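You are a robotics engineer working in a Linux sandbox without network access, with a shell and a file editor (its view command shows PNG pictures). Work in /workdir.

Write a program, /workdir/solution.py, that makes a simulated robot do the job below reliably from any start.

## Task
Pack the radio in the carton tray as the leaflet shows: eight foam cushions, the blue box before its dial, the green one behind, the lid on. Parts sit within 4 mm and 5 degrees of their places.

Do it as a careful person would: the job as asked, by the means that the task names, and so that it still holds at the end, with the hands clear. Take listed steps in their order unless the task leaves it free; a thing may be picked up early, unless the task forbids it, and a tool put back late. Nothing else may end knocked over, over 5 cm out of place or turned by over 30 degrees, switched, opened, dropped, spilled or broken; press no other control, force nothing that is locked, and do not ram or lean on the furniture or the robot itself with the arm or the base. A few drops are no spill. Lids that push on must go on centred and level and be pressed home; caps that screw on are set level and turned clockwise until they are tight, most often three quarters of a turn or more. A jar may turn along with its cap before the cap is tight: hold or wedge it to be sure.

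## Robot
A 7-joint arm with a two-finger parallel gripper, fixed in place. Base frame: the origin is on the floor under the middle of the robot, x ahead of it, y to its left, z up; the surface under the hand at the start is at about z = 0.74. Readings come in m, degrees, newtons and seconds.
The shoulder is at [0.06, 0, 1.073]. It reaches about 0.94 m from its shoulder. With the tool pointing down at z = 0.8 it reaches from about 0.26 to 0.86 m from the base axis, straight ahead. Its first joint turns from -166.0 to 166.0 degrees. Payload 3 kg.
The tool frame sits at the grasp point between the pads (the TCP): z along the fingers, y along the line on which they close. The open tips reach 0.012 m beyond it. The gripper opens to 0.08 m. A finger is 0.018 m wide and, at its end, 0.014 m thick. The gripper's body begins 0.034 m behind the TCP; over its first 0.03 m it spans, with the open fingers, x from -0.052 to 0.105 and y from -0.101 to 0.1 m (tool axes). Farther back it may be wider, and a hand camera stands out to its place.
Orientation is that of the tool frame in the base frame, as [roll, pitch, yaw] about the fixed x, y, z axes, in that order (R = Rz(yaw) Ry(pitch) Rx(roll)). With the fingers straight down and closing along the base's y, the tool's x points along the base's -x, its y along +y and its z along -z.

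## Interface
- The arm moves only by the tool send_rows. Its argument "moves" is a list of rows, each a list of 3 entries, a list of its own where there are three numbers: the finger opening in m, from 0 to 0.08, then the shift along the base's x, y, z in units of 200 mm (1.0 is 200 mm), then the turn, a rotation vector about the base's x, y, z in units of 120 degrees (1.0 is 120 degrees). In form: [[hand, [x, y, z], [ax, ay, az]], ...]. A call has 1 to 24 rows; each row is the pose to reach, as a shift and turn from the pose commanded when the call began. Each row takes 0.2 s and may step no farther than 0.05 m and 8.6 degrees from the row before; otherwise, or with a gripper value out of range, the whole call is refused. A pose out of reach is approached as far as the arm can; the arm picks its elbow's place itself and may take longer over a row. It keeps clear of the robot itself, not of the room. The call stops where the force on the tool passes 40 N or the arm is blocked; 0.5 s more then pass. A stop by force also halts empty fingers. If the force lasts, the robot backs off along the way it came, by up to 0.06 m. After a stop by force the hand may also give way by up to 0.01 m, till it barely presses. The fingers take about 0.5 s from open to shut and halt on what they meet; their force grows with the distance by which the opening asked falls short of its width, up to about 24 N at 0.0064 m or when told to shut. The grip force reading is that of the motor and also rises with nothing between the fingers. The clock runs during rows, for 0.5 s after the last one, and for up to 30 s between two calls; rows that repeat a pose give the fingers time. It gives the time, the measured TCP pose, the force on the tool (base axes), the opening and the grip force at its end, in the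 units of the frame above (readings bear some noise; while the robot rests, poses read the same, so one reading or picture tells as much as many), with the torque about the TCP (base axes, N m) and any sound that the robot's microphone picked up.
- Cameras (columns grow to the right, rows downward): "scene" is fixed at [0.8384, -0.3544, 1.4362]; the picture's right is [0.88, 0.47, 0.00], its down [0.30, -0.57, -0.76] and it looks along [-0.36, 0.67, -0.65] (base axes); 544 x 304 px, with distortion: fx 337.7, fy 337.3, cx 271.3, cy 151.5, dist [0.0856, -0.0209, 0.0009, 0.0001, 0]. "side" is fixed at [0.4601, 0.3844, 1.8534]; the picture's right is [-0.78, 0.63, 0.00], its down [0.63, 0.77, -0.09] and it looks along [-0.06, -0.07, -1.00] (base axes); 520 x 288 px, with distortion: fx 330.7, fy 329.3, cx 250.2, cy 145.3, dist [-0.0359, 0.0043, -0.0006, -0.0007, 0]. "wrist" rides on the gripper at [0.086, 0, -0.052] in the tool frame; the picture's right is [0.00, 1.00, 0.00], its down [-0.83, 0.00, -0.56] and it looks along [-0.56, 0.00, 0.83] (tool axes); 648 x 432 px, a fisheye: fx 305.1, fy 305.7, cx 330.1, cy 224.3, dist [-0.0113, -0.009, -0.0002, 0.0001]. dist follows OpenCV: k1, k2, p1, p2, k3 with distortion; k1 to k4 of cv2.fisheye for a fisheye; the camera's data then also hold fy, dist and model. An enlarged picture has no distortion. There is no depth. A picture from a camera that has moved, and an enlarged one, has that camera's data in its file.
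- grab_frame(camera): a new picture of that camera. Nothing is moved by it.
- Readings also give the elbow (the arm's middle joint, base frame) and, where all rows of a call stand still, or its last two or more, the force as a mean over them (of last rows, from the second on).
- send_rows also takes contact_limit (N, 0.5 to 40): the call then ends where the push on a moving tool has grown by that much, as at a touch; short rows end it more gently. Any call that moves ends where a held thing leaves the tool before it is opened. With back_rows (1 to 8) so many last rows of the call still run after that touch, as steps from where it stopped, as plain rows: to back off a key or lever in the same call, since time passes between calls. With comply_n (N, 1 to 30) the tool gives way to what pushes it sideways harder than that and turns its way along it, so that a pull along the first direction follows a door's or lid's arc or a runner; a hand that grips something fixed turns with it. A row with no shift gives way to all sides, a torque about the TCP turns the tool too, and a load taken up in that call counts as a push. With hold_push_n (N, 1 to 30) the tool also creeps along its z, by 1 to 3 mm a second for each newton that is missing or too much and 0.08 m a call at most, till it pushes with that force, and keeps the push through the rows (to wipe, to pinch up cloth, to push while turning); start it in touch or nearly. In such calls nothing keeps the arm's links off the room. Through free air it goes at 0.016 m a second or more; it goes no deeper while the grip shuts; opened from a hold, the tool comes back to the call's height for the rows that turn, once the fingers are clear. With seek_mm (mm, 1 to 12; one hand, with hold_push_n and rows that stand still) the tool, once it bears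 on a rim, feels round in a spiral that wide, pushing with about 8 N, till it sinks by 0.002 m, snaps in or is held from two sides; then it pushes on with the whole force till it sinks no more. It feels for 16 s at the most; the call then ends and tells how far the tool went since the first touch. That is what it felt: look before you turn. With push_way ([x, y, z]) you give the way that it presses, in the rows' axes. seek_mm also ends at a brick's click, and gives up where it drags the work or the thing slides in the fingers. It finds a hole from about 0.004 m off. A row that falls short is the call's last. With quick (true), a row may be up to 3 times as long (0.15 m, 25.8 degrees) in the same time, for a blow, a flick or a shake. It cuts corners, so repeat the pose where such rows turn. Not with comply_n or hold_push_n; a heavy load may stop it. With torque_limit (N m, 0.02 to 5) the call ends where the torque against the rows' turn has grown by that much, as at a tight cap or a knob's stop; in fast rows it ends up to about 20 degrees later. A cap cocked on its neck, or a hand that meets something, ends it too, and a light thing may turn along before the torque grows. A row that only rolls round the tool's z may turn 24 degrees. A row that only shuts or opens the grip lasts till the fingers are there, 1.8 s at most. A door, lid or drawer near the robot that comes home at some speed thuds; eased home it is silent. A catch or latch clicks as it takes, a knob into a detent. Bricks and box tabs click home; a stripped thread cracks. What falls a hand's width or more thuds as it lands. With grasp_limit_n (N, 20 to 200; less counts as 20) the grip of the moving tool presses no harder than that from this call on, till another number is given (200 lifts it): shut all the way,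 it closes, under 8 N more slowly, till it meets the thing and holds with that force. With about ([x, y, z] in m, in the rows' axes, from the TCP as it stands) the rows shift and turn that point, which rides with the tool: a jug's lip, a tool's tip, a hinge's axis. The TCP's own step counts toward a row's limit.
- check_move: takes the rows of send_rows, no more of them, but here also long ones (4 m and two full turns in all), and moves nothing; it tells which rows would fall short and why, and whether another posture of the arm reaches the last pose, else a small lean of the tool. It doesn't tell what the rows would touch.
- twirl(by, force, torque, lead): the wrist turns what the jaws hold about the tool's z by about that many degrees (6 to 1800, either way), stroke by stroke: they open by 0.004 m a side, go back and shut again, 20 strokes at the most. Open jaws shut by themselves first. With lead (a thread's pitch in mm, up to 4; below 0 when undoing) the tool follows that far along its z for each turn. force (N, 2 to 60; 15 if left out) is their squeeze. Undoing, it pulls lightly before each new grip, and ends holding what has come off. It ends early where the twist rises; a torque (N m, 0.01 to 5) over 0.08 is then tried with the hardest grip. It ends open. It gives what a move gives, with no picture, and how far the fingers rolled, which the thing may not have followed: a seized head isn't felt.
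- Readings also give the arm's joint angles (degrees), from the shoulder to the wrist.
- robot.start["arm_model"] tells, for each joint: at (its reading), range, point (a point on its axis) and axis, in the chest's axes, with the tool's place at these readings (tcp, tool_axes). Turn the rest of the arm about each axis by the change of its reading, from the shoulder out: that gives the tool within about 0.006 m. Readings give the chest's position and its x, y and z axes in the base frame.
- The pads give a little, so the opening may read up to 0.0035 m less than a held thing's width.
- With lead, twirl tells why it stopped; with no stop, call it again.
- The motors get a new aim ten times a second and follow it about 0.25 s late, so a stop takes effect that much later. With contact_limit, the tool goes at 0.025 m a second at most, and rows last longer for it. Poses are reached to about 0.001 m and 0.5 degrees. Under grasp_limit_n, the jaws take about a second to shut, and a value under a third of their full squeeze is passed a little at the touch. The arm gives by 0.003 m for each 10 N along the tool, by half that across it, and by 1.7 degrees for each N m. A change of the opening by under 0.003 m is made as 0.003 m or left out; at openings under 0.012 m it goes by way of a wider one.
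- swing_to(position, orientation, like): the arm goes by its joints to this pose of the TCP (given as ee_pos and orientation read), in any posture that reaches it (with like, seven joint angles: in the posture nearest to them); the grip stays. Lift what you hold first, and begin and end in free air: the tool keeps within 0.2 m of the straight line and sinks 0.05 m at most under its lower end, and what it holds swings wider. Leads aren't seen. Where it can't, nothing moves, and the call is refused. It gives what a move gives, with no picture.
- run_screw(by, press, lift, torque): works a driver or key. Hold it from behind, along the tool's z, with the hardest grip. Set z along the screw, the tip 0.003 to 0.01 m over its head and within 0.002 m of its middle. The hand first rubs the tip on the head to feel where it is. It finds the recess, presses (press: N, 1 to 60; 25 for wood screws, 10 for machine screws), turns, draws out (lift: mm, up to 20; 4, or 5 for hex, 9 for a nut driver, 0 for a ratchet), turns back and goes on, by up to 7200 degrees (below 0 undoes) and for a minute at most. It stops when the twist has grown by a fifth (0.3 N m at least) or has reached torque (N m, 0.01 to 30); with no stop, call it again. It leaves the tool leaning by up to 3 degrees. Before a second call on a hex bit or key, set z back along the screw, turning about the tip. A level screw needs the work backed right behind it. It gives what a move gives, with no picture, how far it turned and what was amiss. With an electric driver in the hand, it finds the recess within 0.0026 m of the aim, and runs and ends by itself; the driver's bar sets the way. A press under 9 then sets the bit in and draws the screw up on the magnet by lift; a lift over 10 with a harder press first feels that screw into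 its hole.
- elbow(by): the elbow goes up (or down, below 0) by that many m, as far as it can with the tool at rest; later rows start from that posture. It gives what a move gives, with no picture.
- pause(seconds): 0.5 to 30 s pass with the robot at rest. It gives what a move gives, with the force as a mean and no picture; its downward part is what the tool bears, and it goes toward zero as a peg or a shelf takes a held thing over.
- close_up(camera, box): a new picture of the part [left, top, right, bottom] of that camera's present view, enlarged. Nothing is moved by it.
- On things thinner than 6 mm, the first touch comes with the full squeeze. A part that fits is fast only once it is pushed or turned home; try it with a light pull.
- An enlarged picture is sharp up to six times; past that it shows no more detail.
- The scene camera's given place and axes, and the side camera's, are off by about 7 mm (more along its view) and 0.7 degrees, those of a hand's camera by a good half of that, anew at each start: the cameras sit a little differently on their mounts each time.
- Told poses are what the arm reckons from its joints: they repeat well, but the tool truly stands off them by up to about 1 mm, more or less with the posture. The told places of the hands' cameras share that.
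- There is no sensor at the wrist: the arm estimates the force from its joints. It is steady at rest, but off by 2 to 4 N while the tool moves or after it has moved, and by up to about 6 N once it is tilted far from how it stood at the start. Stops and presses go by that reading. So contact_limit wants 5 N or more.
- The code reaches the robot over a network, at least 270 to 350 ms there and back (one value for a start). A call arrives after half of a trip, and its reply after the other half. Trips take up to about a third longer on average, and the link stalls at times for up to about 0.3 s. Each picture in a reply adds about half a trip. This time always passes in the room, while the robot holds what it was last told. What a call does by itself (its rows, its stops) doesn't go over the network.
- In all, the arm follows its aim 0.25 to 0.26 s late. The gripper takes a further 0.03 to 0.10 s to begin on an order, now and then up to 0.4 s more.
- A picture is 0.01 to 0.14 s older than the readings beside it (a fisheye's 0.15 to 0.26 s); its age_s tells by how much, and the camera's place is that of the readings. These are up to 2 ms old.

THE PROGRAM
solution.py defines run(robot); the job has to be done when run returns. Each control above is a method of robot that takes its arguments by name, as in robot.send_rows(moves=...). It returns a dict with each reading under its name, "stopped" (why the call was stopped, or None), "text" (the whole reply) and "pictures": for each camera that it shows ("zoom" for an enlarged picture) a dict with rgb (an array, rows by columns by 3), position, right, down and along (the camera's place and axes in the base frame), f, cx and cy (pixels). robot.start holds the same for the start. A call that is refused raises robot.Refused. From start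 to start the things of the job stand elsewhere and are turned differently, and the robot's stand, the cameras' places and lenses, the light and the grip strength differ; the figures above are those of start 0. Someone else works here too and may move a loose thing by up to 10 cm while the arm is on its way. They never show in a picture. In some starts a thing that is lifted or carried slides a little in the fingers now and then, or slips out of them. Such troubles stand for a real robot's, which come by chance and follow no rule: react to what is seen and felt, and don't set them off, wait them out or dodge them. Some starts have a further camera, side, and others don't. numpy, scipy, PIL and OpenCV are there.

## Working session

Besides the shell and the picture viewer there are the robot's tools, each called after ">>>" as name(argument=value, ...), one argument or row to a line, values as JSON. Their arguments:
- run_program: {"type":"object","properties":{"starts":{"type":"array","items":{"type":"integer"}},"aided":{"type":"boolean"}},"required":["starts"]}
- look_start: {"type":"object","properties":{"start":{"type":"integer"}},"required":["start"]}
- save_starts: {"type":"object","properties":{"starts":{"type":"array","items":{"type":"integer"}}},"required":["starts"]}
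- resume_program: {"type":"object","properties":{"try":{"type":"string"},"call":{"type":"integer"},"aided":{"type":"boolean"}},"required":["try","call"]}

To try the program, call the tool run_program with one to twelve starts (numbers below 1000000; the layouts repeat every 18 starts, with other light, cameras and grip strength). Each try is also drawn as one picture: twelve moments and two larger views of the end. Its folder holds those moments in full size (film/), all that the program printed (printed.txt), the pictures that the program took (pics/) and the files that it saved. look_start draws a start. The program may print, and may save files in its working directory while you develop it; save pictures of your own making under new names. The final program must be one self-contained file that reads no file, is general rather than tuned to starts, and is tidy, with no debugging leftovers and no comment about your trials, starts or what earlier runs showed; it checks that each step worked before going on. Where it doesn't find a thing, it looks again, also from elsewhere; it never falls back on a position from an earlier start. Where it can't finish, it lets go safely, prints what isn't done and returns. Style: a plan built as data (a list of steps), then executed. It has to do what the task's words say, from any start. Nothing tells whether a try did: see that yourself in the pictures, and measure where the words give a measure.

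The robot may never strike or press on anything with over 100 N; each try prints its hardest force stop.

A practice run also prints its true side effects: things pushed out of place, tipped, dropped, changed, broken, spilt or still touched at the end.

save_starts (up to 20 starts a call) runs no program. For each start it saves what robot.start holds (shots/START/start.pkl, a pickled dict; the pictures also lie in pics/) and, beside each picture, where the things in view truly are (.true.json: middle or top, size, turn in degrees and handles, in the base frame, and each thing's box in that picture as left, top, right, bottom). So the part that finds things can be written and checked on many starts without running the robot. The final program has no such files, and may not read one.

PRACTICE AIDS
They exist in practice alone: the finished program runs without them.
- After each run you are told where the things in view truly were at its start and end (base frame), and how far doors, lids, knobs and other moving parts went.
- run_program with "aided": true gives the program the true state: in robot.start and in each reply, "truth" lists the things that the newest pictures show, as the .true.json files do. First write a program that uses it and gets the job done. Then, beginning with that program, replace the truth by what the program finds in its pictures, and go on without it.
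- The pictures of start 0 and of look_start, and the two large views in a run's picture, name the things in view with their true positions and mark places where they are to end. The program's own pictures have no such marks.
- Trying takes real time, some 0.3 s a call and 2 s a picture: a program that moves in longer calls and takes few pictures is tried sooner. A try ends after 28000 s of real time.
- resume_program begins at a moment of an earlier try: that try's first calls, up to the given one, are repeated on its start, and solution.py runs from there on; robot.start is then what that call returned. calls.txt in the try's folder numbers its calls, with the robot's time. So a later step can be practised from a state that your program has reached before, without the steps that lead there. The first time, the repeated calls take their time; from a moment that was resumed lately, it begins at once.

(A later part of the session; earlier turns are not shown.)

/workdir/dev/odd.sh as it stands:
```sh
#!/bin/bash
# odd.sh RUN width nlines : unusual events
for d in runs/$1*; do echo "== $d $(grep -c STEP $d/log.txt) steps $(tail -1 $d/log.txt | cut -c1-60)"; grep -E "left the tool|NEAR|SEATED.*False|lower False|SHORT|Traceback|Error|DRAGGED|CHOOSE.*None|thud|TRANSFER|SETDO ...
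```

>>> run_program(
  starts=[1100,1101,1102,1103,1104,1105,1106,1107,1108,1109,1110,1111],
  aided=true,
)

```text
start 1100: the program ran to its end; ended at 802 s after 348 calls; force stops 0; side effects: none; picture: runs/064_start1100/film.png
truly, at the start (base frame, m): shallow carton tray middle [0.655, 0.389, 0.757], turned -29.0 degrees; foam cushion cap middle [0.236, 0.566, 0.777], turned -48.0 degrees; foam cushion cap middle [0.298, 0.498, 0.777], turned 42.0 degrees; foam cushion cap middle [0.36, 0.43, 0.777], turned 132.0 degrees; foam cushion cap middle [0.434, 0.497, 0.777], turned -138.0 degrees; foam cushion cap middle [0.372, 0.565, 0.777], turned 174.0 degrees; foam cushion cap middle [0.31, 0.633, 0.777], turned -92.0 degrees; foam cushion cap middle [0.445, 0.633, 0.777], turned 0.0 degrees; foam cushion cap middle [0.507, 0.565, 0.777], turned 87.0 degrees; red table radio middle [0.693, 0.085, 0.802], turned -11.0 degrees; blue lead box middle [0.794, -0.016, 0.811], turned 43.0 degrees; green aerial box middle [0.824, -0.049, 0.811], turned 43.0 degrees; carton lid with a handle middle [0.873, 0.164, 0.773], turned -47.0 degrees; board for foam cushions middle [0.386, 0.579, 0.744], turned -48.0 degrees
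truly, at the end (base frame, m): shallow carton tray middle [0.655, 0.387, 0.757], turned -27.0 degrees; foam cushion cap middle [0.697, 0.314, 0.772], turned 62.0 degrees; foam cushion cap middle [0.571, 0.38, 0.772], turned -27.0 degrees; foam cushion cap middle [0.614, 0.461, 0.772], turned -118.0 degrees; foam cushion cap middle [0.739, 0.395, 0.772], turned 153.0 degrees; foam cushion cap middle [0.739, 0.395, 0.842], turned -162.0 degrees; foam cushion cap middle [0.615, 0.46, 0.842], turned -79.0 degrees; foam cushion cap middle [0.697, 0.315, 0.842], turned 115.0 degrees; foam cushion cap middle [0.573, 0.38, 0.842], turned 15.0 degrees; red table radio middle [0.656, 0.387, 0.815], turned -28.0 degrees; blue lead box middle [0.624, 0.33, 0.804], turned -28.0 degrees; green aerial box middle [0.684, 0.443, 0.804], turned -28.0 degrees; carton lid with a handle middle [0.656, 0.388, 0.872], turned -28.0 degrees; board for the radio middle [0.824, 0.106, 0.755], turned -47.0 degrees; leaflet for the packed radio middle [0.814, 0.564, 0.873], turned -44.0 degrees

start 1101: the program ran to its end; ended at 855 s after 358 calls; force stops 0; side effects: none; picture: runs/064_start1101/film.png
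truly, at the start (base frame, m): shallow carton tray middle [0.475, 0.514, 0.757], turned -111.0 degrees; foam cushion cap middle [0.078, 0.685, 0.777], turned -50.0 degrees; foam cushion cap middle [0.138, 0.615, 0.777], turned 40.0 degrees; foam cushion cap middle [0.198, 0.545, 0.777], turned 130.0 degrees; foam cushion cap middle [0.274, 0.61, 0.777], turned -140.0 degrees; foam cushion cap middle [0.214, 0.68, 0.777], turned 172.0 degrees; foam cushion cap middle [0.154, 0.75, 0.777], turned -94.0 degrees; foam cushion cap middle [0.29, 0.745, 0.777], turned -2.0 degrees; foam cushion cap middle [0.35, 0.675, 0.777], turned 85.0 degrees; red table radio middle [0.582, 0.209, 0.802], turned 107.0 degrees; blue lead box middle [0.686, 0.113, 0.811], turned 45.0 degrees; green aerial box middle [0.717, 0.082, 0.811], turned 45.0 degrees; carton lid with a handle middle [0.757, 0.297, 0.773], turned -45.0 degrees; board for foam cushions middle [0.229, 0.693, 0.744], turned -50.0 degrees
truly, at the end (base frame, m): shallow carton tray middle [0.475, 0.515, 0.757], turned -110.0 degrees; foam cushion cap middle [0.407, 0.464, 0.772], turned -20.0 degrees; foam cushion cap middle [0.456, 0.597, 0.772], turned -110.0 degrees; foam cushion cap middle [0.543, 0.566, 0.772], turned 160.0 degrees; foam cushion cap middle [0.493, 0.433, 0.772], turned 70.0 degrees; foam cushion cap middle [0.458, 0.599, 0.842], turned -81.0 degrees; foam cushion cap middle [0.409, 0.466, 0.842], turned 35.0 degrees; foam cushion cap middle [0.543, 0.565, 0.842], turned -164.0 degrees; foam cushion cap middle [0.494, 0.433, 0.842], turned 125.0 degrees; red table radio middle [0.476, 0.515, 0.815], turned 70.0 degrees; blue lead box middle [0.536, 0.493, 0.804], turned 69.0 degrees; green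 aerial box middle [0.416, 0.538, 0.804], turned 70.0 degrees; carton lid with a handle middle [0.476, 0.515, 0.872], turned 69.0 degrees; board for the radio middle [0.711, 0.237, 0.755], turned -45.0 degrees; leaflet for the packed radio middle [0.671, 0.692, 0.873], turned -46.0 degrees

start 1102: the program ran to its end; ended at 943 s after 396 calls; force stops 0; side effects: none; picture: runs/064_start1102/film.png
truly, at the start (base frame, m): shallow carton tray middle [0.579, 0.498, 0.757], turned -44.0 degrees; foam cushion cap middle [0.188, 0.628, 0.777], turned -41.0 degrees; foam cushion cap middle [0.257, 0.568, 0.777], turned 49.0 degrees; foam cushion cap middle [0.326, 0.507, 0.777], turned 139.0 degrees; foam cushion cap middle [0.392, 0.582, 0.777], turned -131.0 degrees; foam cushion cap middle [0.323, 0.643, 0.777], turned -179.0 degrees; foam cushion cap middle [0.254, 0.703, 0.777], turned -85.0 degrees; foam cushion cap middle [0.389, 0.718, 0.777], turned 7.0 degrees; foam cushion cap middle [0.458, 0.657, 0.777], turned 93.0 degrees; red table radio middle [0.681, 0.18, 0.802], turned 132.0 degrees; blue lead box middle [0.76, 0.109, 0.811], turned 47.0 degrees; green aerial box middle [0.792, 0.079, 0.811], turned 47.0 degrees; carton lid with a handle middle [0.859, 0.262, 0.773], turned -26.0 degrees
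truly, at the end (base frame, m): shallow carton tray middle [0.58, 0.499, 0.757], turned -44.0 degrees; foam cushion cap middle [0.599, 0.417, 0.772], turned 46.0 degrees; foam cushion cap middle [0.497, 0.515, 0.772], turned -44.0 degrees; foam cushion cap middle [0.56, 0.581, 0.772], turned -134.0 degrees; foam cushion cap middle [0.663, 0.483, 0.772], turned 136.0 degrees; foam cushion cap middle [0.598, 0.416, 0.842], turned 86.0 degrees; foam cushion cap middle [0.562, 0.58, 0.842], turned -86.0 degrees; foam cushion cap middle [0.662, 0.482, 0.842], turned 169.0 degrees; foam cushion cap middle [0.497, 0.514, 0.842], turned 12.0 degrees; red table radio middle [0.58, 0.498, 0.815], turned -44.0 degrees; blue lead box middle [0.534, 0.452, 0.804], turned 136.0 degrees; green aerial box middle [0.623, 0.545, 0.804], turned 136.0 degrees; carton lid with a handle middle [0.581, 0.496, 0.872], turned 136.0 degrees; board for foam cushions middle [0.336, 0.658, 0.744], turned -41.0 degrees; leaflet for the packed radio middle [0.741, 0.691, 0.873], turned -45.0 degrees

start 1103: the program ran to its end; ended at 905 s after 383 calls; force stops 0; side effects: none; picture: runs/064_start1103/film.png
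truly, at the start (base frame, m): shallow carton tray middle [0.569, 0.313, 0.757], turned -24.0 degrees; foam cushion cap middle [0.176, 0.44, 0.777], turned -35.0 degrees; foam cushion cap middle [0.251, 0.387, 0.777], turned 55.0 degrees; foam cushion cap middle [0.326, 0.334, 0.777], turned 145.0 degrees; foam cushion cap middle [0.384, 0.416, 0.777], turned -125.0 degrees; foam cushion cap middle [0.308, 0.469, 0.777], turned -173.0 degrees; foam cushion cap middle [0.233, 0.522, 0.777], turned -79.0 degrees; foam cushion cap middle [0.366, 0.55, 0.777], turned 13.0 degrees; foam cushion cap middle [0.441, 0.498, 0.777], turned 99.0 degrees; red table radio middle [0.6, 0.021, 0.802], turned -45.0 degrees; blue lead box middle [0.684, -0.062, 0.811], turned 45.0 degrees; green aerial box middle [0.715, -0.093, 0.811], turned 45.0 degrees; carton lid with a handle middle [0.754, 0.122, 0.773], turned -45.0 degrees; board for the radio middle [0.708, 0.062, 0.755], turned -45.0 degrees
truly, at the end (base frame, m): shallow carton tray middle [0.569, 0.313, 0.757], turned -24.0 degrees; foam cushion cap middle [0.615, 0.242, 0.772], turned 66.0 degrees; foam cushion cap middle [0.485, 0.3, 0.772], turned -24.0 degrees; foam cushion cap middle [0.523, 0.384, 0.772], turned -114.0 degrees; foam cushion cap middle [0.653, 0.326, 0.772], turned 156.0 degrees; foam cushion cap middle [0.616, 0.242, 0.842], turned 114.0 degrees; foam cushion cap middle [0.525, 0.382, 0.842], turned -72.0 degrees; foam cushion cap middle [0.653, 0.324, 0.842], turned -164.0 degrees; foam cushion cap middle [0.487, 0.3, 0.842], turned 25.0 degrees; red table radio middle [0.57, 0.312, 0.815], turned -24.0 degrees; blue lead box middle [0.543, 0.255, 0.804], turned -24.0 degrees; green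 aerial box middle [0.597, 0.371, 0.804], turned -24.0 degrees; carton lid with a handle middle [0.571, 0.313, 0.872], turned -24.0 degrees; board for the radio middle [0.708, 0.062, 0.755], turned -45.0 degrees; leaflet for the packed radio middle [0.74, 0.5, 0.873], turned -44.0 degrees

start 1104: the program ran to its end; ended at 840 s after 362 calls; force stops 0; side effects: none; picture: runs/064_start1104/film.png
truly, at the start (base frame, m): shallow carton tray middle [0.46, 0.366, 0.757], turned -88.0 degrees; foam cushion cap middle [0.093, 0.628, 0.777], turned -49.0 degrees; foam cushion cap middle [0.153, 0.559, 0.777], turned 41.0 degrees; foam cushion cap middle [0.213, 0.49, 0.777], turned 131.0 degrees; foam cushion cap middle [0.289, 0.555, 0.777], turned -139.0 degrees; foam cushion cap middle [0.228, 0.625, 0.777], turned 173.0 degrees; foam cushion cap middle [0.168, 0.694, 0.777], turned -93.0 degrees; foam cushion cap middle [0.304, 0.69, 0.777], turned -1.0 degrees; foam cushion cap middle [0.364, 0.621, 0.777], turned 85.0 degrees; red table radio middle [0.59, 0.133, 0.802], turned -61.0 degrees; blue lead box middle [0.677, 0.034, 0.811], turned 39.0 degrees; green aerial box middle [0.704, 0.0, 0.811], turned 39.0 degrees; carton lid with a handle middle [0.766, 0.21, 0.773], turned -51.0 degrees; board for the radio middle [0.714, 0.155, 0.755], turned -51.0 degrees
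truly, at the end (base frame, m): shallow carton tray middle [0.459, 0.364, 0.757], turned -87.0 degrees; foam cushion cap middle [0.417, 0.29, 0.772], turned 3.0 degrees; foam cushion cap middle [0.41, 0.432, 0.772], turned -87.0 degrees; foam cushion cap middle [0.501, 0.437, 0.772], turned -177.0 degrees; foam cushion cap middle [0.509, 0.295, 0.772], turned 93.0 degrees; foam cushion cap middle [0.418, 0.292, 0.842], turned 49.0 degrees; foam cushion cap middle [0.501, 0.437, 0.842], turned -133.0 degrees; foam cushion cap middle [0.508, 0.296, 0.842], turned 145.0 degrees; foam cushion cap middle [0.411, 0.432, 0.842], turned -49.0 degrees; red table radio middle [0.46, 0.364, 0.815], turned -87.0 degrees; blue lead box middle [0.394, 0.361, 0.804], turned 93.0 degrees; green aerial box middle [0.523, 0.367, 0.804], turned 93.0 degrees; carton lid with a handle middle [0.459, 0.364, 0.872], turned 93.0 degrees; board for the radio middle [0.714, 0.155, 0.755], turned -51.0 degrees; leaflet for the packed radio middle [0.679, 0.624, 0.873], turned -45.0 degrees

start 1105: the program ran to its end; ended at 886 s after 379 calls; force stops 0; side effects: none; picture: runs/064_start1105/film.png
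truly, at the start (base frame, m): shallow carton tray middle [0.612, 0.395, 0.757], turned 29.0 degrees; foam cushion cap middle [0.258, 0.552, 0.777], turned -37.0 degrees; foam cushion cap middle [0.332, 0.496, 0.777], turned 53.0 degrees; foam cushion cap middle [0.405, 0.441, 0.777], turned 143.0 degrees; foam cushion cap middle [0.465, 0.52, 0.777], turned -127.0 degrees; foam cushion cap middle [0.392, 0.576, 0.777], turned -175.0 degrees; foam cushion cap middle [0.319, 0.631, 0.777], turned -81.0 degrees; foam cushion cap middle [0.452, 0.655, 0.777], turned 11.0 degrees; foam cushion cap middle [0.526, 0.6, 0.777], turned 97.0 degrees; red table radio middle [0.766, 0.1, 0.802], turned -50.0 degrees; blue lead box middle [0.842, 0.01, 0.811], turned 40.0 degrees; green aerial box middle [0.87, -0.024, 0.811], turned 40.0 degrees; carton lid with a handle middle [0.927, 0.187, 0.773], turned -50.0 degrees; board for foam cushions middle [0.404, 0.592, 0.744], turned -37.0 degrees
truly, at the end (base frame, m): shallow carton tray middle [0.612, 0.396, 0.757], turned 29.0 degrees; foam cushion cap middle [0.528, 0.401, 0.772], turned -61.0 degrees; foam cushion cap middle [0.651, 0.471, 0.772], turned -151.0 degrees; foam cushion cap middle [0.573, 0.321, 0.772], turned 29.0 degrees; foam cushion cap middle [0.696, 0.391, 0.772], turned 119.0 degrees; foam cushion cap middle [0.696, 0.392, 0.842], turned 170.0 degrees; foam cushion cap middle [0.529, 0.402, 0.842], turned -20.0 degrees; foam cushion cap middle [0.651, 0.471, 0.842], turned -103.0 degrees; foam cushion cap middle [0.573, 0.323, 0.842], turned 71.0 degrees; red table radio middle [0.612, 0.397, 0.815], turned 29.0 degrees; blue lead box middle [0.644, 0.34, 0.804], turned 29.0 degrees; green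 aerial box middle [0.58, 0.453, 0.804], turned 30.0 degrees; carton lid with a handle middle [0.612, 0.397, 0.872], turned 30.0 degrees; board for foam cushions middle [0.404, 0.592, 0.744], turned -37.0 degrees; leaflet for the packed radio middle [0.858, 0.57, 0.873], turned -45.0 degrees

start 1106: the program ran to its end; ended at 822 s after 349 calls; force stops 0; side effects: none; picture: runs/064_start1106/film.png
truly, at the start (base frame, m): shallow carton tray middle [0.523, 0.368, 0.757], turned 124.0 degrees; foam cushion cap middle [0.054, 0.572, 0.777], turned -41.0 degrees; foam cushion cap middle [0.123, 0.511, 0.777], turned 49.0 degrees; foam cushion cap middle [0.192, 0.451, 0.777], turned 139.0 degrees; foam cushion cap middle [0.258, 0.526, 0.777], turned -131.0 degrees; foam cushion cap middle [0.189, 0.587, 0.777], turned -179.0 degrees; foam cushion cap middle [0.119, 0.647, 0.777], turned -85.0 degrees; foam cushion cap middle [0.254, 0.662, 0.777], turned 7.0 degrees; foam cushion cap middle [0.324, 0.601, 0.777], turned 93.0 degrees; red table radio middle [0.566, 0.09, 0.802], turned -50.0 degrees; blue lead box middle [0.642, 0.0, 0.811], turned 40.0 degrees; green aerial box middle [0.671, -0.034, 0.811], turned 40.0 degrees; carton lid with a handle middle [0.729, 0.177, 0.773], turned -50.0 degrees; board for foam cushions middle [0.202, 0.602, 0.744], turned -41.0 degrees
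truly, at the end (base frame, m): shallow carton tray middle [0.522, 0.367, 0.757], turned 125.0 degrees; foam cushion cap middle [0.525, 0.282, 0.772], turned 35.0 degrees; foam cushion cap middle [0.444, 0.399, 0.772], turned -55.0 degrees; foam cushion cap middle [0.519, 0.451, 0.772], turned -145.0 degrees; foam cushion cap middle [0.601, 0.335, 0.772], turned 125.0 degrees; foam cushion cap middle [0.445, 0.4, 0.842], turned -16.0 degrees; foam cushion cap middle [0.526, 0.285, 0.842], turned 79.0 degrees; foam cushion cap middle [0.52, 0.452, 0.842], turned -100.0 degrees; foam cushion cap middle [0.6, 0.336, 0.842], turned 175.0 degrees; red table radio middle [0.523, 0.368, 0.815], turned 125.0 degrees; blue lead box middle [0.575, 0.404, 0.804], turned 125.0 degrees; green aerial box middle [0.469, 0.33, 0.804], turned 124.0 degrees; carton lid with a handle middle [0.522, 0.368, 0.872], turned 125.0 degrees; leaflet for the packed radio middle [0.623, 0.6, 0.873], turned -46.0 degrees; board for foam cushions middle [0.202, 0.602, 0.744], turned -41.0 degrees; board for the radio middle [0.678, 0.121, 0.755], turned -50.0 degrees

start 1107: the program ran to its end; ended at 1002 s after 409 calls; force stops 0; side effects: none; picture: runs/064_start1107/film.png
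truly, at the start (base frame, m): shallow carton tray middle [0.617, 0.341, 0.757], turned 50.0 degrees; foam cushion cap middle [0.291, 0.523, 0.777], turned -38.0 degrees; foam cushion cap middle [0.363, 0.466, 0.777], turned 52.0 degrees; foam cushion cap middle [0.436, 0.409, 0.777], turned 142.0 degrees; foam cushion cap middle [0.497, 0.488, 0.777], turned -128.0 degrees; foam cushion cap middle [0.425, 0.544, 0.777], turned -176.0 degrees; foam cushion cap middle [0.353, 0.601, 0.777], turned -82.0 degrees; foam cushion cap middle [0.487, 0.623, 0.777], turned 10.0 degrees; foam cushion cap middle [0.559, 0.566, 0.777], turned 96.0 degrees; red table radio middle [0.745, 0.13, 0.802], turned 107.0 degrees; blue lead box middle [0.832, 0.012, 0.811], turned 38.0 degrees; green aerial box middle [0.86, -0.022, 0.811], turned 38.0 degrees; carton lid with a handle middle [0.924, 0.187, 0.773], turned -52.0 degrees
truly, at the end (base frame, m): shallow carton tray middle [0.617, 0.34, 0.757], turned 51.0 degrees; foam cushion cap middle [0.537, 0.314, 0.772], turned -39.0 degrees; foam cushion cap middle [0.626, 0.424, 0.772], turned -129.0 degrees; foam cushion cap middle [0.609, 0.256, 0.772], turned 51.0 degrees; foam cushion cap middle [0.697, 0.367, 0.772], turned 141.0 degrees; foam cushion cap middle [0.697, 0.366, 0.842], turned 180.0 degrees; foam cushion cap middle [0.539, 0.313, 0.842], turned 15.0 degrees; foam cushion cap middle [0.627, 0.424, 0.842], turned -97.0 degrees; foam cushion cap middle [0.609, 0.257, 0.842], turned 106.0 degrees; red table radio middle [0.618, 0.34, 0.815], turned 51.0 degrees; blue lead box middle [0.667, 0.299, 0.804], turned 51.0 degrees; green aerial box middle [0.568, 0.382, 0.804], turned 51.0 degrees; carton lid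 with a handle middle [0.619, 0.339, 0.872], turned 51.0 degrees; board for the radio middle [0.871, 0.132, 0.755], turned -52.0 degrees

start 1108: the program ran to its end; ended at 816 s after 348 calls; force stops 0; side effects: none; picture: runs/064_start1108/film.png
truly, at the start (base frame, m): shallow carton tray middle [0.6, 0.341, 0.757], turned 85.0 degrees; foam cushion cap middle [0.239, 0.523, 0.777], turned -49.0 degrees; foam cushion cap middle [0.3, 0.454, 0.777], turned 41.0 degrees; foam cushion cap middle [0.36, 0.385, 0.777], turned 131.0 degrees; foam cushion cap middle [0.435, 0.45, 0.777], turned -139.0 degrees; foam cushion cap middle [0.375, 0.52, 0.777], turned 173.0 degrees; foam cushion cap middle [0.315, 0.589, 0.777], turned -93.0 degrees; foam cushion cap middle [0.45, 0.585, 0.777], turned -1.0 degrees; foam cushion cap middle [0.511, 0.516, 0.777], turned 85.0 degrees; red table radio middle [0.677, 0.095, 0.802], turned -124.0 degrees; blue lead box middle [0.792, 0.007, 0.811], turned 45.0 degrees; green aerial box middle [0.823, -0.024, 0.811], turned 45.0 degrees; carton lid with a handle middle [0.863, 0.191, 0.773], turned -45.0 degrees; board for the radio middle [0.817, 0.131, 0.755], turned -45.0 degrees
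truly, at the end (base frame, m): shallow carton tray middle [0.599, 0.339, 0.757], turned 86.0 degrees; foam cushion cap middle [0.548, 0.272, 0.772], turned -4.0 degrees; foam cushion cap middle [0.559, 0.413, 0.772], turned -94.0 degrees; foam cushion cap middle [0.65, 0.406, 0.772], turned 176.0 degrees; foam cushion cap middle [0.64, 0.265, 0.772], turned 86.0 degrees; foam cushion cap middle [0.548, 0.272, 0.842], turned 44.0 degrees; foam cushion cap middle [0.649, 0.405, 0.842], turned -144.0 degrees; foam cushion cap middle [0.639, 0.264, 0.842], turned 126.0 degrees; foam cushion cap middle [0.559, 0.412, 0.842], turned -43.0 degrees; red table radio middle [0.599, 0.338, 0.815], turned -94.0 degrees; blue lead box middle [0.535, 0.343, 0.804], turned 86.0 degrees; green aerial box middle [0.664, 0.334, 0.804], turned 86.0 degrees; carton lid with a handle middle [0.599, 0.337, 0.872], turned 85.0 degrees; board for the radio middle [0.817, 0.131, 0.755], turned -45.0 degrees; leaflet for the packed radio middle [0.762, 0.593, 0.873], turned -46.0 degrees

start 1109: the program ran to its end; ended at 834 s after 364 calls; force stops 0; side effects: none; picture: runs/064_start1109/film.png
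truly, at the start (base frame, m): shallow carton tray middle [0.46, 0.465, 0.757], turned 106.0 degrees; foam cushion cap middle [0.087, 0.666, 0.777], turned -35.0 degrees; foam cushion cap middle [0.162, 0.613, 0.777], turned 55.0 degrees; foam cushion cap middle [0.237, 0.56, 0.777], turned 145.0 degrees; foam cushion cap middle [0.295, 0.642, 0.777], turned -125.0 degrees; foam cushion cap middle [0.22, 0.695, 0.777], turned -173.0 degrees; foam cushion cap middle [0.145, 0.747, 0.777], turned -79.0 degrees; foam cushion cap middle [0.277, 0.776, 0.777], turned 13.0 degrees; foam cushion cap middle [0.353, 0.723, 0.777], turned 99.0 degrees; red table radio middle [0.595, 0.21, 0.802], turned -54.0 degrees; blue lead box middle [0.665, 0.115, 0.811], turned 36.0 degrees; green aerial box middle [0.692, 0.079, 0.811], turned 36.0 degrees; carton lid with a handle middle [0.763, 0.286, 0.773], turned -54.0 degrees
truly, at the end (base frame, m): shallow carton tray middle [0.461, 0.462, 0.757], turned 106.0 degrees; foam cushion cap middle [0.437, 0.381, 0.772], turned 16.0 degrees; foam cushion cap middle [0.397, 0.518, 0.772], turned -74.0 degrees; foam cushion cap middle [0.525, 0.407, 0.772], turned 106.0 degrees; foam cushion cap middle [0.486, 0.543, 0.772], turned -164.0 degrees; foam cushion cap middle [0.437, 0.382, 0.842], turned 56.0 degrees; foam cushion cap middle [0.485, 0.543, 0.842], turned -111.0 degrees; foam cushion cap middle [0.524, 0.407, 0.842], turned 141.0 degrees; foam cushion cap middle [0.397, 0.516, 0.842], turned -19.0 degrees; red table radio middle [0.461, 0.462, 0.815], turned -74.0 degrees; blue lead box middle [0.401, 0.443, 0.804], turned 106.0 degrees; green aerial box middle [0.524, 0.478, 0.804], turned 106.0 degrees; carton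 lid with a handle middle [0.46, 0.461, 0.872], turned -74.0 degrees; board for foam cushions middle [0.231, 0.711, 0.744], turned -35.0 degrees; leaflet for the packed radio middle [0.724, 0.653, 0.873], turned -46.0 degrees

start 1110: the program ran to its end; ended at 861 s after 375 calls; force stops 0; side effects: none; picture: runs/064_start1110/film.png
truly, at the start (base frame, m): shallow carton tray middle [0.493, 0.34, 0.757], turned -48.0 degrees; foam cushion cap middle [0.128, 0.546, 0.777], turned -59.0 degrees; foam cushion cap middle [0.176, 0.468, 0.777], turned 31.0 degrees; foam cushion cap middle [0.224, 0.389, 0.777], turned 121.0 degrees; foam cushion cap middle [0.31, 0.441, 0.777], turned -149.0 degrees; foam cushion cap middle [0.262, 0.52, 0.777], turned 163.0 degrees; foam cushion cap middle [0.214, 0.598, 0.777], turned -103.0 degrees; foam cushion cap middle [0.347, 0.572, 0.777], turned -11.0 degrees; foam cushion cap middle [0.395, 0.493, 0.777], turned 76.0 degrees; red table radio middle [0.601, 0.068, 0.802], turned -55.0 degrees; blue lead box middle [0.668, -0.029, 0.811], turned 35.0 degrees; green aerial box middle [0.693, -0.066, 0.811], turned 35.0 degrees; carton lid with a handle middle [0.771, 0.139, 0.773], turned -55.0 degrees; board for foam cushions middle [0.279, 0.53, 0.744], turned -59.0 degrees
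truly, at the end (base frame, m): shallow carton tray middle [0.492, 0.34, 0.757], turned -47.0 degrees; foam cushion cap middle [0.507, 0.256, 0.772], turned 43.0 degrees; foam cushion cap middle [0.41, 0.36, 0.772], turned -47.0 degrees; foam cushion cap middle [0.477, 0.423, 0.772], turned -137.0 degrees; foam cushion cap middle [0.574, 0.319, 0.772], turned 133.0 degrees; foam cushion cap middle [0.412, 0.359, 0.842], turned -8.0 degrees; foam cushion cap middle [0.509, 0.257, 0.842], turned 105.0 degrees; foam cushion cap middle [0.478, 0.422, 0.842], turned -107.0 degrees; foam cushion cap middle [0.575, 0.32, 0.842], turned -177.0 degrees; red table radio middle [0.493, 0.339, 0.815], turned 133.0 degrees; blue lead box middle [0.538, 0.385, 0.804], turned 133.0 degrees; green aerial box middle [0.443, 0.296, 0.804], turned 133.0 degrees; carton lid with a handle middle [0.494, 0.339, 0.872], turned 133.0 degrees; board for foam cushions middle [0.279, 0.53, 0.744], turned -59.0 degrees; leaflet for the packed radio middle [0.703, 0.534, 0.873], turned -45.0 degrees

start 1111: the program ran to its end; ended at 833 s after 350 calls; force stops 0; side effects: none; picture: runs/064_start1111/film.png
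truly, at the start (base frame, m): shallow carton tray middle [0.537, 0.369, 0.757], turned 61.0 degrees; foam cushion cap middle [0.102, 0.6, 0.777], turned -43.0 degrees; foam cushion cap middle [0.17, 0.538, 0.777], turned 47.0 degrees; foam cushion cap middle [0.237, 0.475, 0.777], turned 137.0 degrees; foam cushion cap middle [0.305, 0.548, 0.777], turned -133.0 degrees; foam cushion cap middle [0.238, 0.611, 0.777], turned 179.0 degrees; foam cushion cap middle [0.17, 0.674, 0.777], turned -87.0 degrees; foam cushion cap middle [0.306, 0.684, 0.777], turned 5.0 degrees; foam cushion cap middle [0.373, 0.622, 0.777], turned 91.0 degrees; red table radio middle [0.593, 0.109, 0.802], turned 125.0 degrees; blue lead box middle [0.695, 0.009, 0.811], turned 44.0 degrees; green aerial box middle [0.725, -0.023, 0.811], turned 44.0 degrees; carton lid with a handle middle [0.769, 0.191, 0.773], turned -46.0 degrees; board for the radio middle [0.722, 0.132, 0.755], turned -46.0 degrees
truly, at the end (base frame, m): shallow carton tray middle [0.536, 0.367, 0.757], turned 62.0 degrees; foam cushion cap middle [0.463, 0.326, 0.772], turned -28.0 degrees; foam cushion cap middle [0.529, 0.451, 0.772], turned -118.0 degrees; foam cushion cap middle [0.61, 0.409, 0.772], turned 152.0 degrees; foam cushion cap middle [0.544, 0.283, 0.772], turned 62.0 degrees; foam cushion cap middle [0.464, 0.326, 0.842], turned 27.0 degrees; foam cushion cap middle [0.61, 0.408, 0.842], turned -169.0 degrees; foam cushion cap middle [0.545, 0.284, 0.842], turned 119.0 degrees; foam cushion cap middle [0.53, 0.451, 0.842], turned -87.0 degrees; red table radio middle [0.537, 0.367, 0.815], turned -118.0 degrees; blue lead box middle [0.48, 0.397, 0.804], turned 62.0 degrees; green aerial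 box middle [0.594, 0.337, 0.804], turned 63.0 degrees; carton lid with a handle middle [0.538, 0.367, 0.872], turned 62.0 degrees; board for the radio middle [0.722, 0.132, 0.755], turned -46.0 degrees; leaflet for the packed radio middle [0.714, 0.571, 0.873], turned -47.0 degrees
```

```bash
cd /workdir; dev/odd.sh 064 170 8; cat dev/truthcheck.py; ls runs/064_start1110 runs/064_start1110/film; grep -h -B1 -A8 "CHOOSE lid" runs/064_start1110/log.txt | cut -c1-150
```

```text
== runs/064_start1100 14 steps [346 801s] END real 1082 cpu 95
[346 801s] SCORE low 0.5/1,1.8/0,1.6/1,0.8/0 high 0.8,2.4,1.3,2.8 radio 1.0/1 blue  1.8/1 green 2.0/1 lid 1.4/1
== runs/064_start1101 15 steps [356 854s] END real 1162 cpu 99
[254 606s] STOP row 3: the held thing left the tool [544.1 562.6 870.5] F [0.3, -0.3, -0.1] w 0.0489
[281 671s] STOP row 2: the held thing left the tool [456.3 596.2 868.6] F [-0.6, 1.0, 0.3] w 0.0473
[316 755s] TUCK [(90, [np.float64(1.8)])]
[356 854s] SCORE low 0.6/0,0.5/0,0.6/0,1.1/0 high 2.5,2.5,1.1,0.5 radio 1.0/0 blue  0.4/1 green 2.2/0 lid 1.0/1
== runs/064_start1102 17 steps [394 942s] END real 1225 cpu 121
[279 654s] NEAR [388. 718. 777.] [('foam c', [306, 740, 777], 90)]
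[288 682s] CHOOSE high (70.1, 45.1, 52, 180) None
[288 682s] TRANSFER high [306. 740. 777.] -> high lean 5 head -51
[294 704s] SETDOWN [386.3 582.9 750. ] lean 5 head 92
[394 942s] SCORE low 0.5/0,0.4/0,1.0/0,0.4/0 high 1.3,1.8,1.3,1.2 radio 1.0/0 blue  0.9/0 green 2.3/0 lid 3.2/0
== runs/064_start1103 16 steps [381 904s] END real 1191 cpu 108
[105 258s] NEAR [252. 387. 776.] [('foam c', [176, 440, 777], 0), ('foam c', [295, 383, 777], 0), ('foam c', [308, 469, 777], 90)]
[343 820s] STOP row 5: the held thing left the tool [526.9 382.7 869.2] F [-1.8, -1.8, 0.4] w 0.048
[381 904s] SCORE low 0.4/0,0.5/0,0.4/0,0.5/0 high 0.9,2.9,2.2,1.6 radio 1.4/0 blue  1.5/0 green 2.1/0 lid 2.0/0
== runs/064_start1104 15 steps [360 839s] END real 1131 cpu 99
[238 553s] STOP row 5: the held thing left the tool [409.  427.3 868.9] F [-0.6, 0.9, 1.1] w 0.0483
[360 839s] SCORE low 0.8/0,0.9/0,0.5/0,0.7/0 high 1.8,0.4,0.8,1.7 radio 1.0/0 blue  0.5/0 green 1.0/0 lid 0.0/0
== runs/064_start1105 16 steps [377 885s] END real 1152 cpu 100
[342 803s] CHOOSE lid (0, 0, 85.5, 0) None
[342 803s] DRAGGED from lid [927.7 187.4 761.5] tilt 0
[346 818s] DRAGGED to True [827.8 192.3 761.5] lean 15
[377 885s] SCORE low 1.0/0,0.9/0,0.9/0,1.0/0 high 1.9,1.4,0.9,1.8 radio 1.0/0 blue  1.0/0 green 0.6/1 lid 1.0/1
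== runs/064_start1106 14 steps [347 821s] END real 1106 cpu 94
[347 821s] SCORE low 0.5/0,0.6/0,0.6/0,0.7/0 high 1.9,2.7,1.1,0.9 radio 1.4/0 blue  0.5/0 green 0.5/1 lid 1.0/0
== runs/064_start1107 17 steps [407 1000s] END real 1255 cpu 117
[46 127s] STOP row 4: the held thing left the tool [464.5 377.1 840.6] F [-2.9, -0.2, 0.9] w 0.0
[52 138s] FINDPACK [619.6 340.7 756.8]
[58 155s] NEAR [460. 398. 819.] [('foam c', [363, 466, 777], 0), ('foam c', [426, 408, 777], 0), ('foam c', [497, 488, 777], 0)]
[343 837s] SEATED False green (0, 64.5, -18, 180)
[352 860s] CHOOSE lid (0, 0, 85.5, 0) None
[352 860s] DRAGGED from lid [926.  186.6 760.9] tilt 0
[357 879s] DRAGGED to True [826.1 191.6 760.9] lean 45
[362 891s] SEATED False green (0, 64.5, -18, 180)
== runs/064_start1108 14 steps [346 815s] END real 1096 cpu 94
[346 815s] SCORE low 0.7/0,1.0/0,0.7/0,0.3/0 high 0.6,1.8,1.3,1.4 radio 1.0/0 blue  1.0/0 green 0.6/0 lid 2.0/1
== runs/064_start1109 15 steps [362 833s] END real 1091 cpu 98
[262 596s] SEATED False green (0, 64.5, -18, 180)
[326 749s] TUCK [(0, [np.float64(2.5)])]
[362 833s] SCORE low 0.7/0,0.6/0,0.7/0,0.5/0 high 1.1,0.7,1.0,1.6 radio 0.0/0 blue  2.7/0 green 2.0/0 lid 1.4/0
== runs/064_start1110 16 steps [373 860s] END real 1149 cpu 107
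[228 516s] NEAR [394. 495. 777.] [('foam c', [477, 423, 772], 0), ('foam c', [347, 572, 777], 90), ('foam c', [341, 454, 777], 90)]
[373 860s] SCORE low 0.8/0,0.6/0,0.5/0,0.5/0 high 2.6,2.2,1.5,1.1 radio 1.4/0 blue  1.7/0 green 1.5/0 lid 2.2/0
== runs/064_start1111 14 steps [348 831s] END real 1106 cpu 95
[348 831s] SCORE low 1.0/0,0.5/0,1.0/0,0.8/0 high 2.0,0.1,2.1,1.3 radio 1.0/0 blue  1.5/0 green 0.9/1 lid 2.0/0
"""Reads pasted 'truly, at the end' lines from stdin and prints errors relative to the tray."""
import sys,re,numpy as np
for line in sys.stdin:
    if 'middle' not in line: 
        continue
    items=re.findall(r'([a-z ]+?) middle \[([^\]]+)\], turned (-?[\d.]+)',line)
    T=[(n.strip(),np.array(eval(c))*1000,float(y)) for n,c,y in items]
    tray=[x for x in T if 'tray' in x[0]][0]
    a=np.radians(tray[2]); R=np.array([[np.cos(a),np.sin(a)],[-np.sin(a),np.cos(a)]])
    out=[]
    for n,c,y in T:
        p=np.r_[R@(c[:2]-tray[1][:2]),c[2]]
        g=None
        if 'cap' in n: k,g=('low',(71,46,771.7)) if c[2]<800 else ('high',(71,46,842))
        elif 'table radio' in n: k,g='radio',(0,0,815)
        elif 'box' in n and 'board' not in n: k,g=n[:4],(0,65,803.7)
        elif 'lid' in n and 'board' not in n: k,g='lid',(0,0,872)
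        if g: out.append(f"{k} {np.linalg.norm(abs(p)-g):.1f}"+('' if k=='high' else f"/{abs((y-tray[2]+45)%90-45):.0f}"))
    print(len(out),*out,sep=', ')
runs/064_start1110:
calls.txt
film
film.png
frames.pkl
log.txt
pics
printed.txt
solution.py
state1.pkl
state10.pkl
state11.pkl
state12.pkl
state13.pkl
state14.pkl
state15.pkl
state16.pkl
state2.pkl
state3.pkl
state4.pkl
state5.pkl
state6.pkl
state7.pkl
state8.pkl
state9.pkl
views.pkl

runs/064_start1110/film:
00_0s.png
01_52s.png
02_95s.png
03_125s.png
04_162s.png
05_205s.png
06_292s.png
07_365s.png
08_452s.png
09_569s.png
10_788s.png
11_861s.png
[348 809s]   v98+99 inspect lidx1 0.74/402 moved [-0.   0.1  0.1][-0.2 -0.1 -0. ] vs [-0.6  1.2 -0.4] yaw -0.6 tilt 0.2/0
[348 809s] CHOOSE lid (0, 0, 85.5, 0) ((0, 0, 30), 'head -112 pitch 0')
[351 817s]   v100 pick lidx1 0.85/118 moved [-0.5  0.6 -0. ][-0.   0.1 -0.1] vs [-0.8  0.5 -0.4] yaw -0.7 tilt 0.2/0
[354 823s] fingers 0 -> 16.0 F [-1.   0.7  0.7]
[360 835s]   v101 see_held lidx1 0.81/89 moved [-1.6 -0.3  0.1][0.1 0.  0.2] vs [-0.1  1.   0.2] yaw -0.1 tilt 0.2/0
[361 837s]   err [ 0.5  0.2 -0.3] [ 0.1  0.1 -0.1] F [0.5 1.1 0.8]
[362 839s]   err [0.3 0.1 0.1] [ 0.1  0.1 -0.1] F [-1.5  0.3  1.7]
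[363 840s]   err [-0.4  0.4 -0.9] [ 0.1  0.6 -0.1] F [-3.2  1.1  1.4]
[364 842s]   err [ 0.4  0.5 -0.1] [-0.2 -0.2 -0.2] F [-2.1  1.3  1.4]
[365 843s] STOP row 2: touch [494.3 338.9 888.9] F [0.3, 0.3, 2.6] w 0.016
```

```bash
cd /workdir; for d in runs/064*; do echo $(basename $d) $(grep -A30 "CHOOSE lid" $d/log.txt | grep -E "lower " | cut -c1-90) $(grep SCORE $d/log.txt | grep -o "lid.*"); done; echo; for d in runs/04[1-6]*; do echo -n "$(grep SCORE $d/log.txt | grep -o "lid [0-9.]*" | cut -c5-) "; done; echo; grep -A14 "CHOOSE lid" runs/064_start1102/log.txt | cut -c1-170; grep -B6 -A14 "SEATED False green" runs/064_start1107/log.txt | cut -c1-170 | head -70
```

```text
064_start1100 [338 784s] lower True [0.4 1.3 3.8][ 0.2 0. -0.1] [-1.2 1.2 1.3] lid 1.4/1
064_start1101 [346 830s] lower True [ 0.2 -0.7 2.9][-0.5 -0.1 0.1] [ 0.5 -0.9 1.2] lid 1.0/1
064_start1102 [386 924s] lower True [1. 1.2 4.4][ 0. -0.3 -0.1] [-1.7 0. -2.2] lid 3.2/0
064_start1103 [371 883s] lower True [0.9 1.7 3.1][ 0.4 -0.1 0.1] [ 0.4 -3.3 -1.1] lid 2.0/0
064_start1104 [353 825s] lower True [-1.1 0.7 3.8][-0. 0. 0.] [-0.2 -0.6 0.8] lid 0.0/0
064_start1105 [370 869s] lower True [1. 0.8 3.4][ 0.2 -0.1 -0.2] [1.7 0.3 0.2] lid 1.0/1
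064_start1106 [340 804s] lower True [ 1. -0.8 3.5][ 0. -0.2 0.1] [2. 0.3 0.8] lid 1.0/0
064_start1107 [399 983s] lower True [ 0.7 -1. 4. ][-0.2 -0.2 -0.1] [-0.2 -1.2 2.2] lid 2.2/0
064_start1108 [339 799s] lower True [-0.1 1.1 3.6][ 0.2 0. -0.2] [1.8 0.6 1.6] lid 2.0/1
064_start1109 [354 816s] lower True [-0.5 0.6 3.7][-0.1 -0.1 0.1] [-0.8 -0.1 0. ] lid 1.4/0
064_start1110 [365 843s] lower True [-0.9 -0.9 3.1][-0.3 0.3 -0.1] [0.3 0.3 2.6] lid 2.2/0
064_start1111 [340 813s] lower True [-1.1 1. 3.8][ 0.1 0.2 -0. ] [-0.5 -1. 1.7] lid 2.0/0

329.9 364.5 2.0 1.0 2.2 1.0 0.0 1.4 1.0 1.4 1.0 1.4 1.0 1.4 0.0 0.0 3.0 1.4 357.9 1.4 1.0 1.0 2.2 2.0 1.4 1.0 1.0 323.5 2.0 303.7 1.4 
[369 888s] CHOOSE lid (0, 0, 85.5, 0) ((0, 0, 30), 'head -90 pitch -25')
[372 896s]   v106 pick lidx1 0.85/102 moved [-0.7 -0.2  1.3][-0.2 -0.1  0.1] vs [-0.8 -0.   0.4] yaw -0.3 tilt 0.3/0
[375 902s] fingers 0 -> 16.0 F [-0.5 -0.9  2.3]
[381 915s]   v107 see_held lidx1 0.67/81 moved [-1.9 -0.9  0.3][-0.2 -0.   0. ] vs [-0.7  0.9  0.6] yaw 0.6 tilt 0.1/0
[382 918s]   err [-0.1 -0.4  0.5] [ 0.  -0.1  0. ] F [-0.7 -1.5 -1.5]
[383 920s]   err [ 0.2 -0.3  0.1] [ 0.1 -0.  -0.1] F [ 1.  -0.5 -2.3]
[384 921s]   err [-0.9  0.2 -0. ] [0.1 0.4 0. ] F [-2.9  0.2 -3.3]
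[385 923s]   err [-0.4  0.2  0.5] [ 0.1  0.  -0.1] F [-2.1 -1.  -2.5]
[386 924s] STOP row 2: touch [581.4 496.3 892.4] F [-1.7, 0.0, -2.2] w 0.016
[386 924s]   err [1.3 0.3 4.4] [-0.2 -0.2 -0.1] F [-1.7  0.  -2.2]
[386 924s] lower True [1.  1.2 4.4][ 0.  -0.3 -0.1] [-1.7  0.  -2.2]
[393 938s]   v108+109 see_group trayx13 0.70/1272 moved [ 0.2 -0.6  0.1][-0.  -0.6  0.1] vs [-1.1  0.2 -0.1] yaw 0.1 tilt 0.6/0
[393 938s]   v108+109 see_group radiox5 0.68/246 moved [-0.  -0.3 -0.8][ 0.  0. -0.] vs [-0.8  0.  -0.9] yaw -0.3 tilt 0.0/0
[393 938s]   v108+109 is_seated highx1 0.77/89 moved [-0.5 -0.4 -0.1][-0.   0.   0.2] vs [-0.1  0.7 -0.4] yaw 33.9 tilt 0.0/90
[393 938s]   v108+109 is_seated highx1 0.71/90 moved [-0.3 -0.6 -0.1][-0.  -0.   0.1] vs [ 0.1  0.1 -0.4] yaw -40.2 tilt 0.0/90
[332 808s]   err [-0.2 -0.5 -0.2] [-0.1  0.2  0. ] F [-1.3 -0.8  2.3]
[332 808s] lower True [ 0.1 -0.7 -0.2][-0.2  0.1  0. ] [-1.3 -0.8  2.3]
[343 837s]   v94+95 see_group trayx12 0.75/1779 moved [ 0.2 -0.7 -0.3][ 0.1 -0.2  0.3] vs [ 3.1 -0.1 -0.5] yaw 0.2 tilt 0.3/0
[343 837s]   v94+95 see_group radiox5 0.74/1064 moved [-0.2 -0.4 -0.3][-0.1 -0.2  0. ] vs [ 1.8  0.3 -0.4] yaw 0.1 tilt 0.2/0
[343 837s]   v94+95 is_seated bluex1 0.86/100 moved [-0.6  0.6 -0.1][ 0.   0.  -0.6] vs [ 1.9  0.  -0.4] yaw -0.3 tilt 0.0/0
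[343 837s]   v94+95 is_seated greenx1 0.83/121 moved [-0.5 -0.7 -0.6][-0.1  0.  -0.4] vs [ 2.6  0.7 -0.9] yaw 0.1 tilt 0.1/0
[343 837s] SEATED False green (0, 64.5, -18, 180)
[348 849s]   v96+97 is_seated greenx1 0.89/132 moved [ 0.  -0.2  0.1][-0.1  0.1 -0.3] vs [ 2.7 -0.1 -0.2] yaw 0.2 tilt 0.1/0
[348 849s]   v94+95 is_seated highx1 0.76/273 moved [ 0.1 -0.1 -0.2][-0.  -0.1 -0. ] vs [ 2.   0.3 -0.5] yaw 14.1 tilt 0.1/90
[348 849s]   v94+95 is_seated highx1 0.71/208 moved [-0.2 -0.4 -0.2][-0.2  0.1  0. ] vs [ 3.2 -0.5 -0.5] yaw 4.1 tilt 0.2/90
[348 849s]   v94+95 is_seated highx1 0.75/205 moved [-1.3 -0.2 -0.3][-0.1  0.2  0.4] vs [ 2.3  0.1 -0.6] yaw 4.5 tilt 0.2/90
[348 849s]   v94+95 is_seated highx1 0.76/284 moved [-0.5 -0.5 -0.2][ 0.1  0.1 -0.6] vs [ 2.   0.9 -0.5] yaw 16.5 tilt 0.1/90
[348 849s] STEP 15 lid
[352 860s]   v98+99 inspect lidx1 0.72/395 moved [-1.1 -0.4 -0.1][-0.2  0.  -0.1] vs [ 2.  -0.4 -1.1] yaw 0.3 tilt 0.4/0
[352 860s]   v98+99 inspect lidx1 0.72/394 moved [0.  0.1 0. ][-0.2  0.   0. ] vs [ 1.9 -0.4 -1.1] yaw 0.3 tilt 0.2/0
[352 860s] CHOOSE lid (0, 0, 85.5, 0) None
[352 860s] DRAGGED from lid [926.  186.6 760.9] tilt 0
[355 872s] STOP row 1: touch [838.5 208.7 789.2] F [1.4, -3.6, 0.4] w 0.0
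[357 879s] DRAGGED to True [826.1 191.6 760.9] lean 45
[362 891s]   v100+101 see_group trayx12 0.75/1753 moved [ 0.   0.2 -0.4][-0.1 -0.1 -0. ] vs [ 3.  -0.  -0.6] yaw 0.2 tilt 0.1/0
[362 891s]   v100+101 see_group radiox5 0.75/1068 moved [-0.1 -0.1 -0.4][-0.1 -0.1  0. ] vs [ 1.7  0.3 -0.5] yaw 0.1 tilt 0.2/0
[362 891s]   v100+101 is_seated bluex1 0.86/113 moved [ 0.  -0.1 -0.2][-0.  -0.   0.1] vs [ 1.7  0.1 -0.5] yaw -0.3 tilt 0.0/0
[362 891s]   v100+101 is_seated greenx1 0.82/121 moved [-0.5 -0.4 -0.6][-0.1  0.  -0.1] vs [ 2.6  0.8 -0.9] yaw 0.1 tilt 0.1/0
[362 891s] SEATED False green (0, 64.5, -18, 180)
[367 904s]   v102+103 is_seated greenx1 0.89/132 moved [-0.1 -0.   0.2][-0.1  0.1  0.1] vs [ 2.5  0.1 -0.1] yaw 0.2 tilt 0.1/0
[367 904s]   v100+101 is_seated highx1 0.76/276 moved [ 0.1 -0.1 -0.2][-0.  -0.1  0. ] vs [ 1.8  0.4 -0.5] yaw 14.2 tilt 0.1/90
[367 904s]   v100+101 is_seated highx1 0.72/208 moved [-0.1 -0.5 -0.2][-0.2  0.1 -0.2] vs [ 3.  -0.2 -0.5] yaw 3.9 tilt 0.2/90
[367 904s]   v100+101 is_seated highx1 0.76/205 moved [-0.2 -0.  -0.4][-0.1  0.2  0.1] vs [ 2.3  0.3 -0.7] yaw 4.6 tilt 0.2/90
[367 904s]   v100+101 is_seated highx1 0.76/261 moved [-0.5 -0.3 -0.2][ 0.2  0.1 -0.5] vs [ 1.9  1.  -0.5] yaw 16.6 tilt 0.2/90
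[367 904s] STEP 16 tuck in the cushions
[367 904s] TUCK [(180, [np.float64(1.7)])]
[367 904s] PUSHHOME 180 [np.float64(1.7)] error 0.5
[375 928s]   v104+105 see_group trayx12 0.76/1759 moved [0.3 0.1 0. ][ 0.1 -0.2 -0. ] vs [ 3.1  0.4 -0.2] yaw 0.2 tilt 0.2/0
[375 928s]   v104+105 see_group radiox5 0.75/1067 moved [-0.1 -0.1  0. ][-0.  -0.2  0. ] vs [ 1.8  0.5 -0.1] yaw 0.1 tilt 0.2/0
[375 928s]   v104+105 is_seated bluex1 0.87/100 moved [-0.2 -0.   0.1][ 0. -0. -0.] vs [ 1.7  0.3 -0.2] yaw -0.3 tilt 0.0/0
[375 928s]   v104+105 is_seated greenx1 0.83/123 moved [-0.1 -0.  -0.2][-0.   0.  -0.1] vs [ 2.7  0.7 -0.5] yaw 0.1 tilt 0.0/0
[375 928s] SEATED False green (0, 64.5, -18, 180)
[380 940s]   v106+107 is_seated greenx1 0.89/132 moved [ 0.3 -0.   0.3][-0.1  0.1  0.1] vs [2.4 0.2 0. ] yaw 0.3 tilt 0.2/0
[380 940s]   v104+105 is_seated highx1 0.77/273 moved [0.1 0.  0. ][-0.  -0.1 -0. ] vs [ 1.9  0.6 -0.3] yaw 14.1 tilt 0.1/90
[380 940s]   v104+105 is_seated highx1 0.72/209 moved [-0.1 -0.4  0.1][-0.2  0.1 -0.2] vs [ 3.1 -0.1 -0.2] yaw 3.9 tilt 0.2/90
[380 940s]   v104+105 is_seated highx1 0.76/205 moved [-1.1 -0.   0. ][-0.1  0.2  0.5] vs [ 2.3  0.1 -0.3] yaw 4.6 tilt 0.2/90
[380 940s]   v104+105 is_seated highx1 0.77/270 moved [-0.4 -0.4  0.1][ 0.2  0.  -0.5] vs [ 2.1  1.  -0.2] yaw 16.6 tilt 0.2/90
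[380 940s] STEP 17 lid
[384 951s]   v108+109 inspect lidx1 0.74/402 moved [-12.6 -15.5  -0.2][-0.4  0.1 -0.1] vs [ 2.8 -0.8 -1.2] yaw 0.2 tilt 0.6/0
[384 951s]   v108+109 inspect lidx1 0.74/402 moved [0.  0.2 0. ][-0.2  0.1  0. ] vs [ 2.8 -0.8 -1.2] yaw 0.2 tilt 0.2/0
[384 951s] CHOOSE lid (0, 0, 85.5, 0) ((0, 0, 30), 'head -111 pitch -10')
[387 959s]   v110 pick lidx1 0.81/100 moved [0.8 0.7 1.1][-0.1 -0.   0.1] vs [ 1.7 -0.7 -0.1] yaw 0.3 tilt 0.3/0
[390 965s] fingers 0 -> 15.9 F [-3.1 -0.5  2.7]
[394 974s]   v111 see_held lidx1 0.69/75 moved [-0.6 -0.6 -0.3][-0.2  0.   0.4] vs [ 1.9 -0.1 -0.1] yaw -0.5 tilt 0.3/0
[395 976s]   err [-0.3  0.5  0.7] [-0.2  0.1 -0.1] F [ 0.1 -2.3  0.6]
[396 978s]   err [-0.  -0.4 -0.1] [-0.2  0.1 -0.1] F [-0.9 -1.8 -0.1]
```

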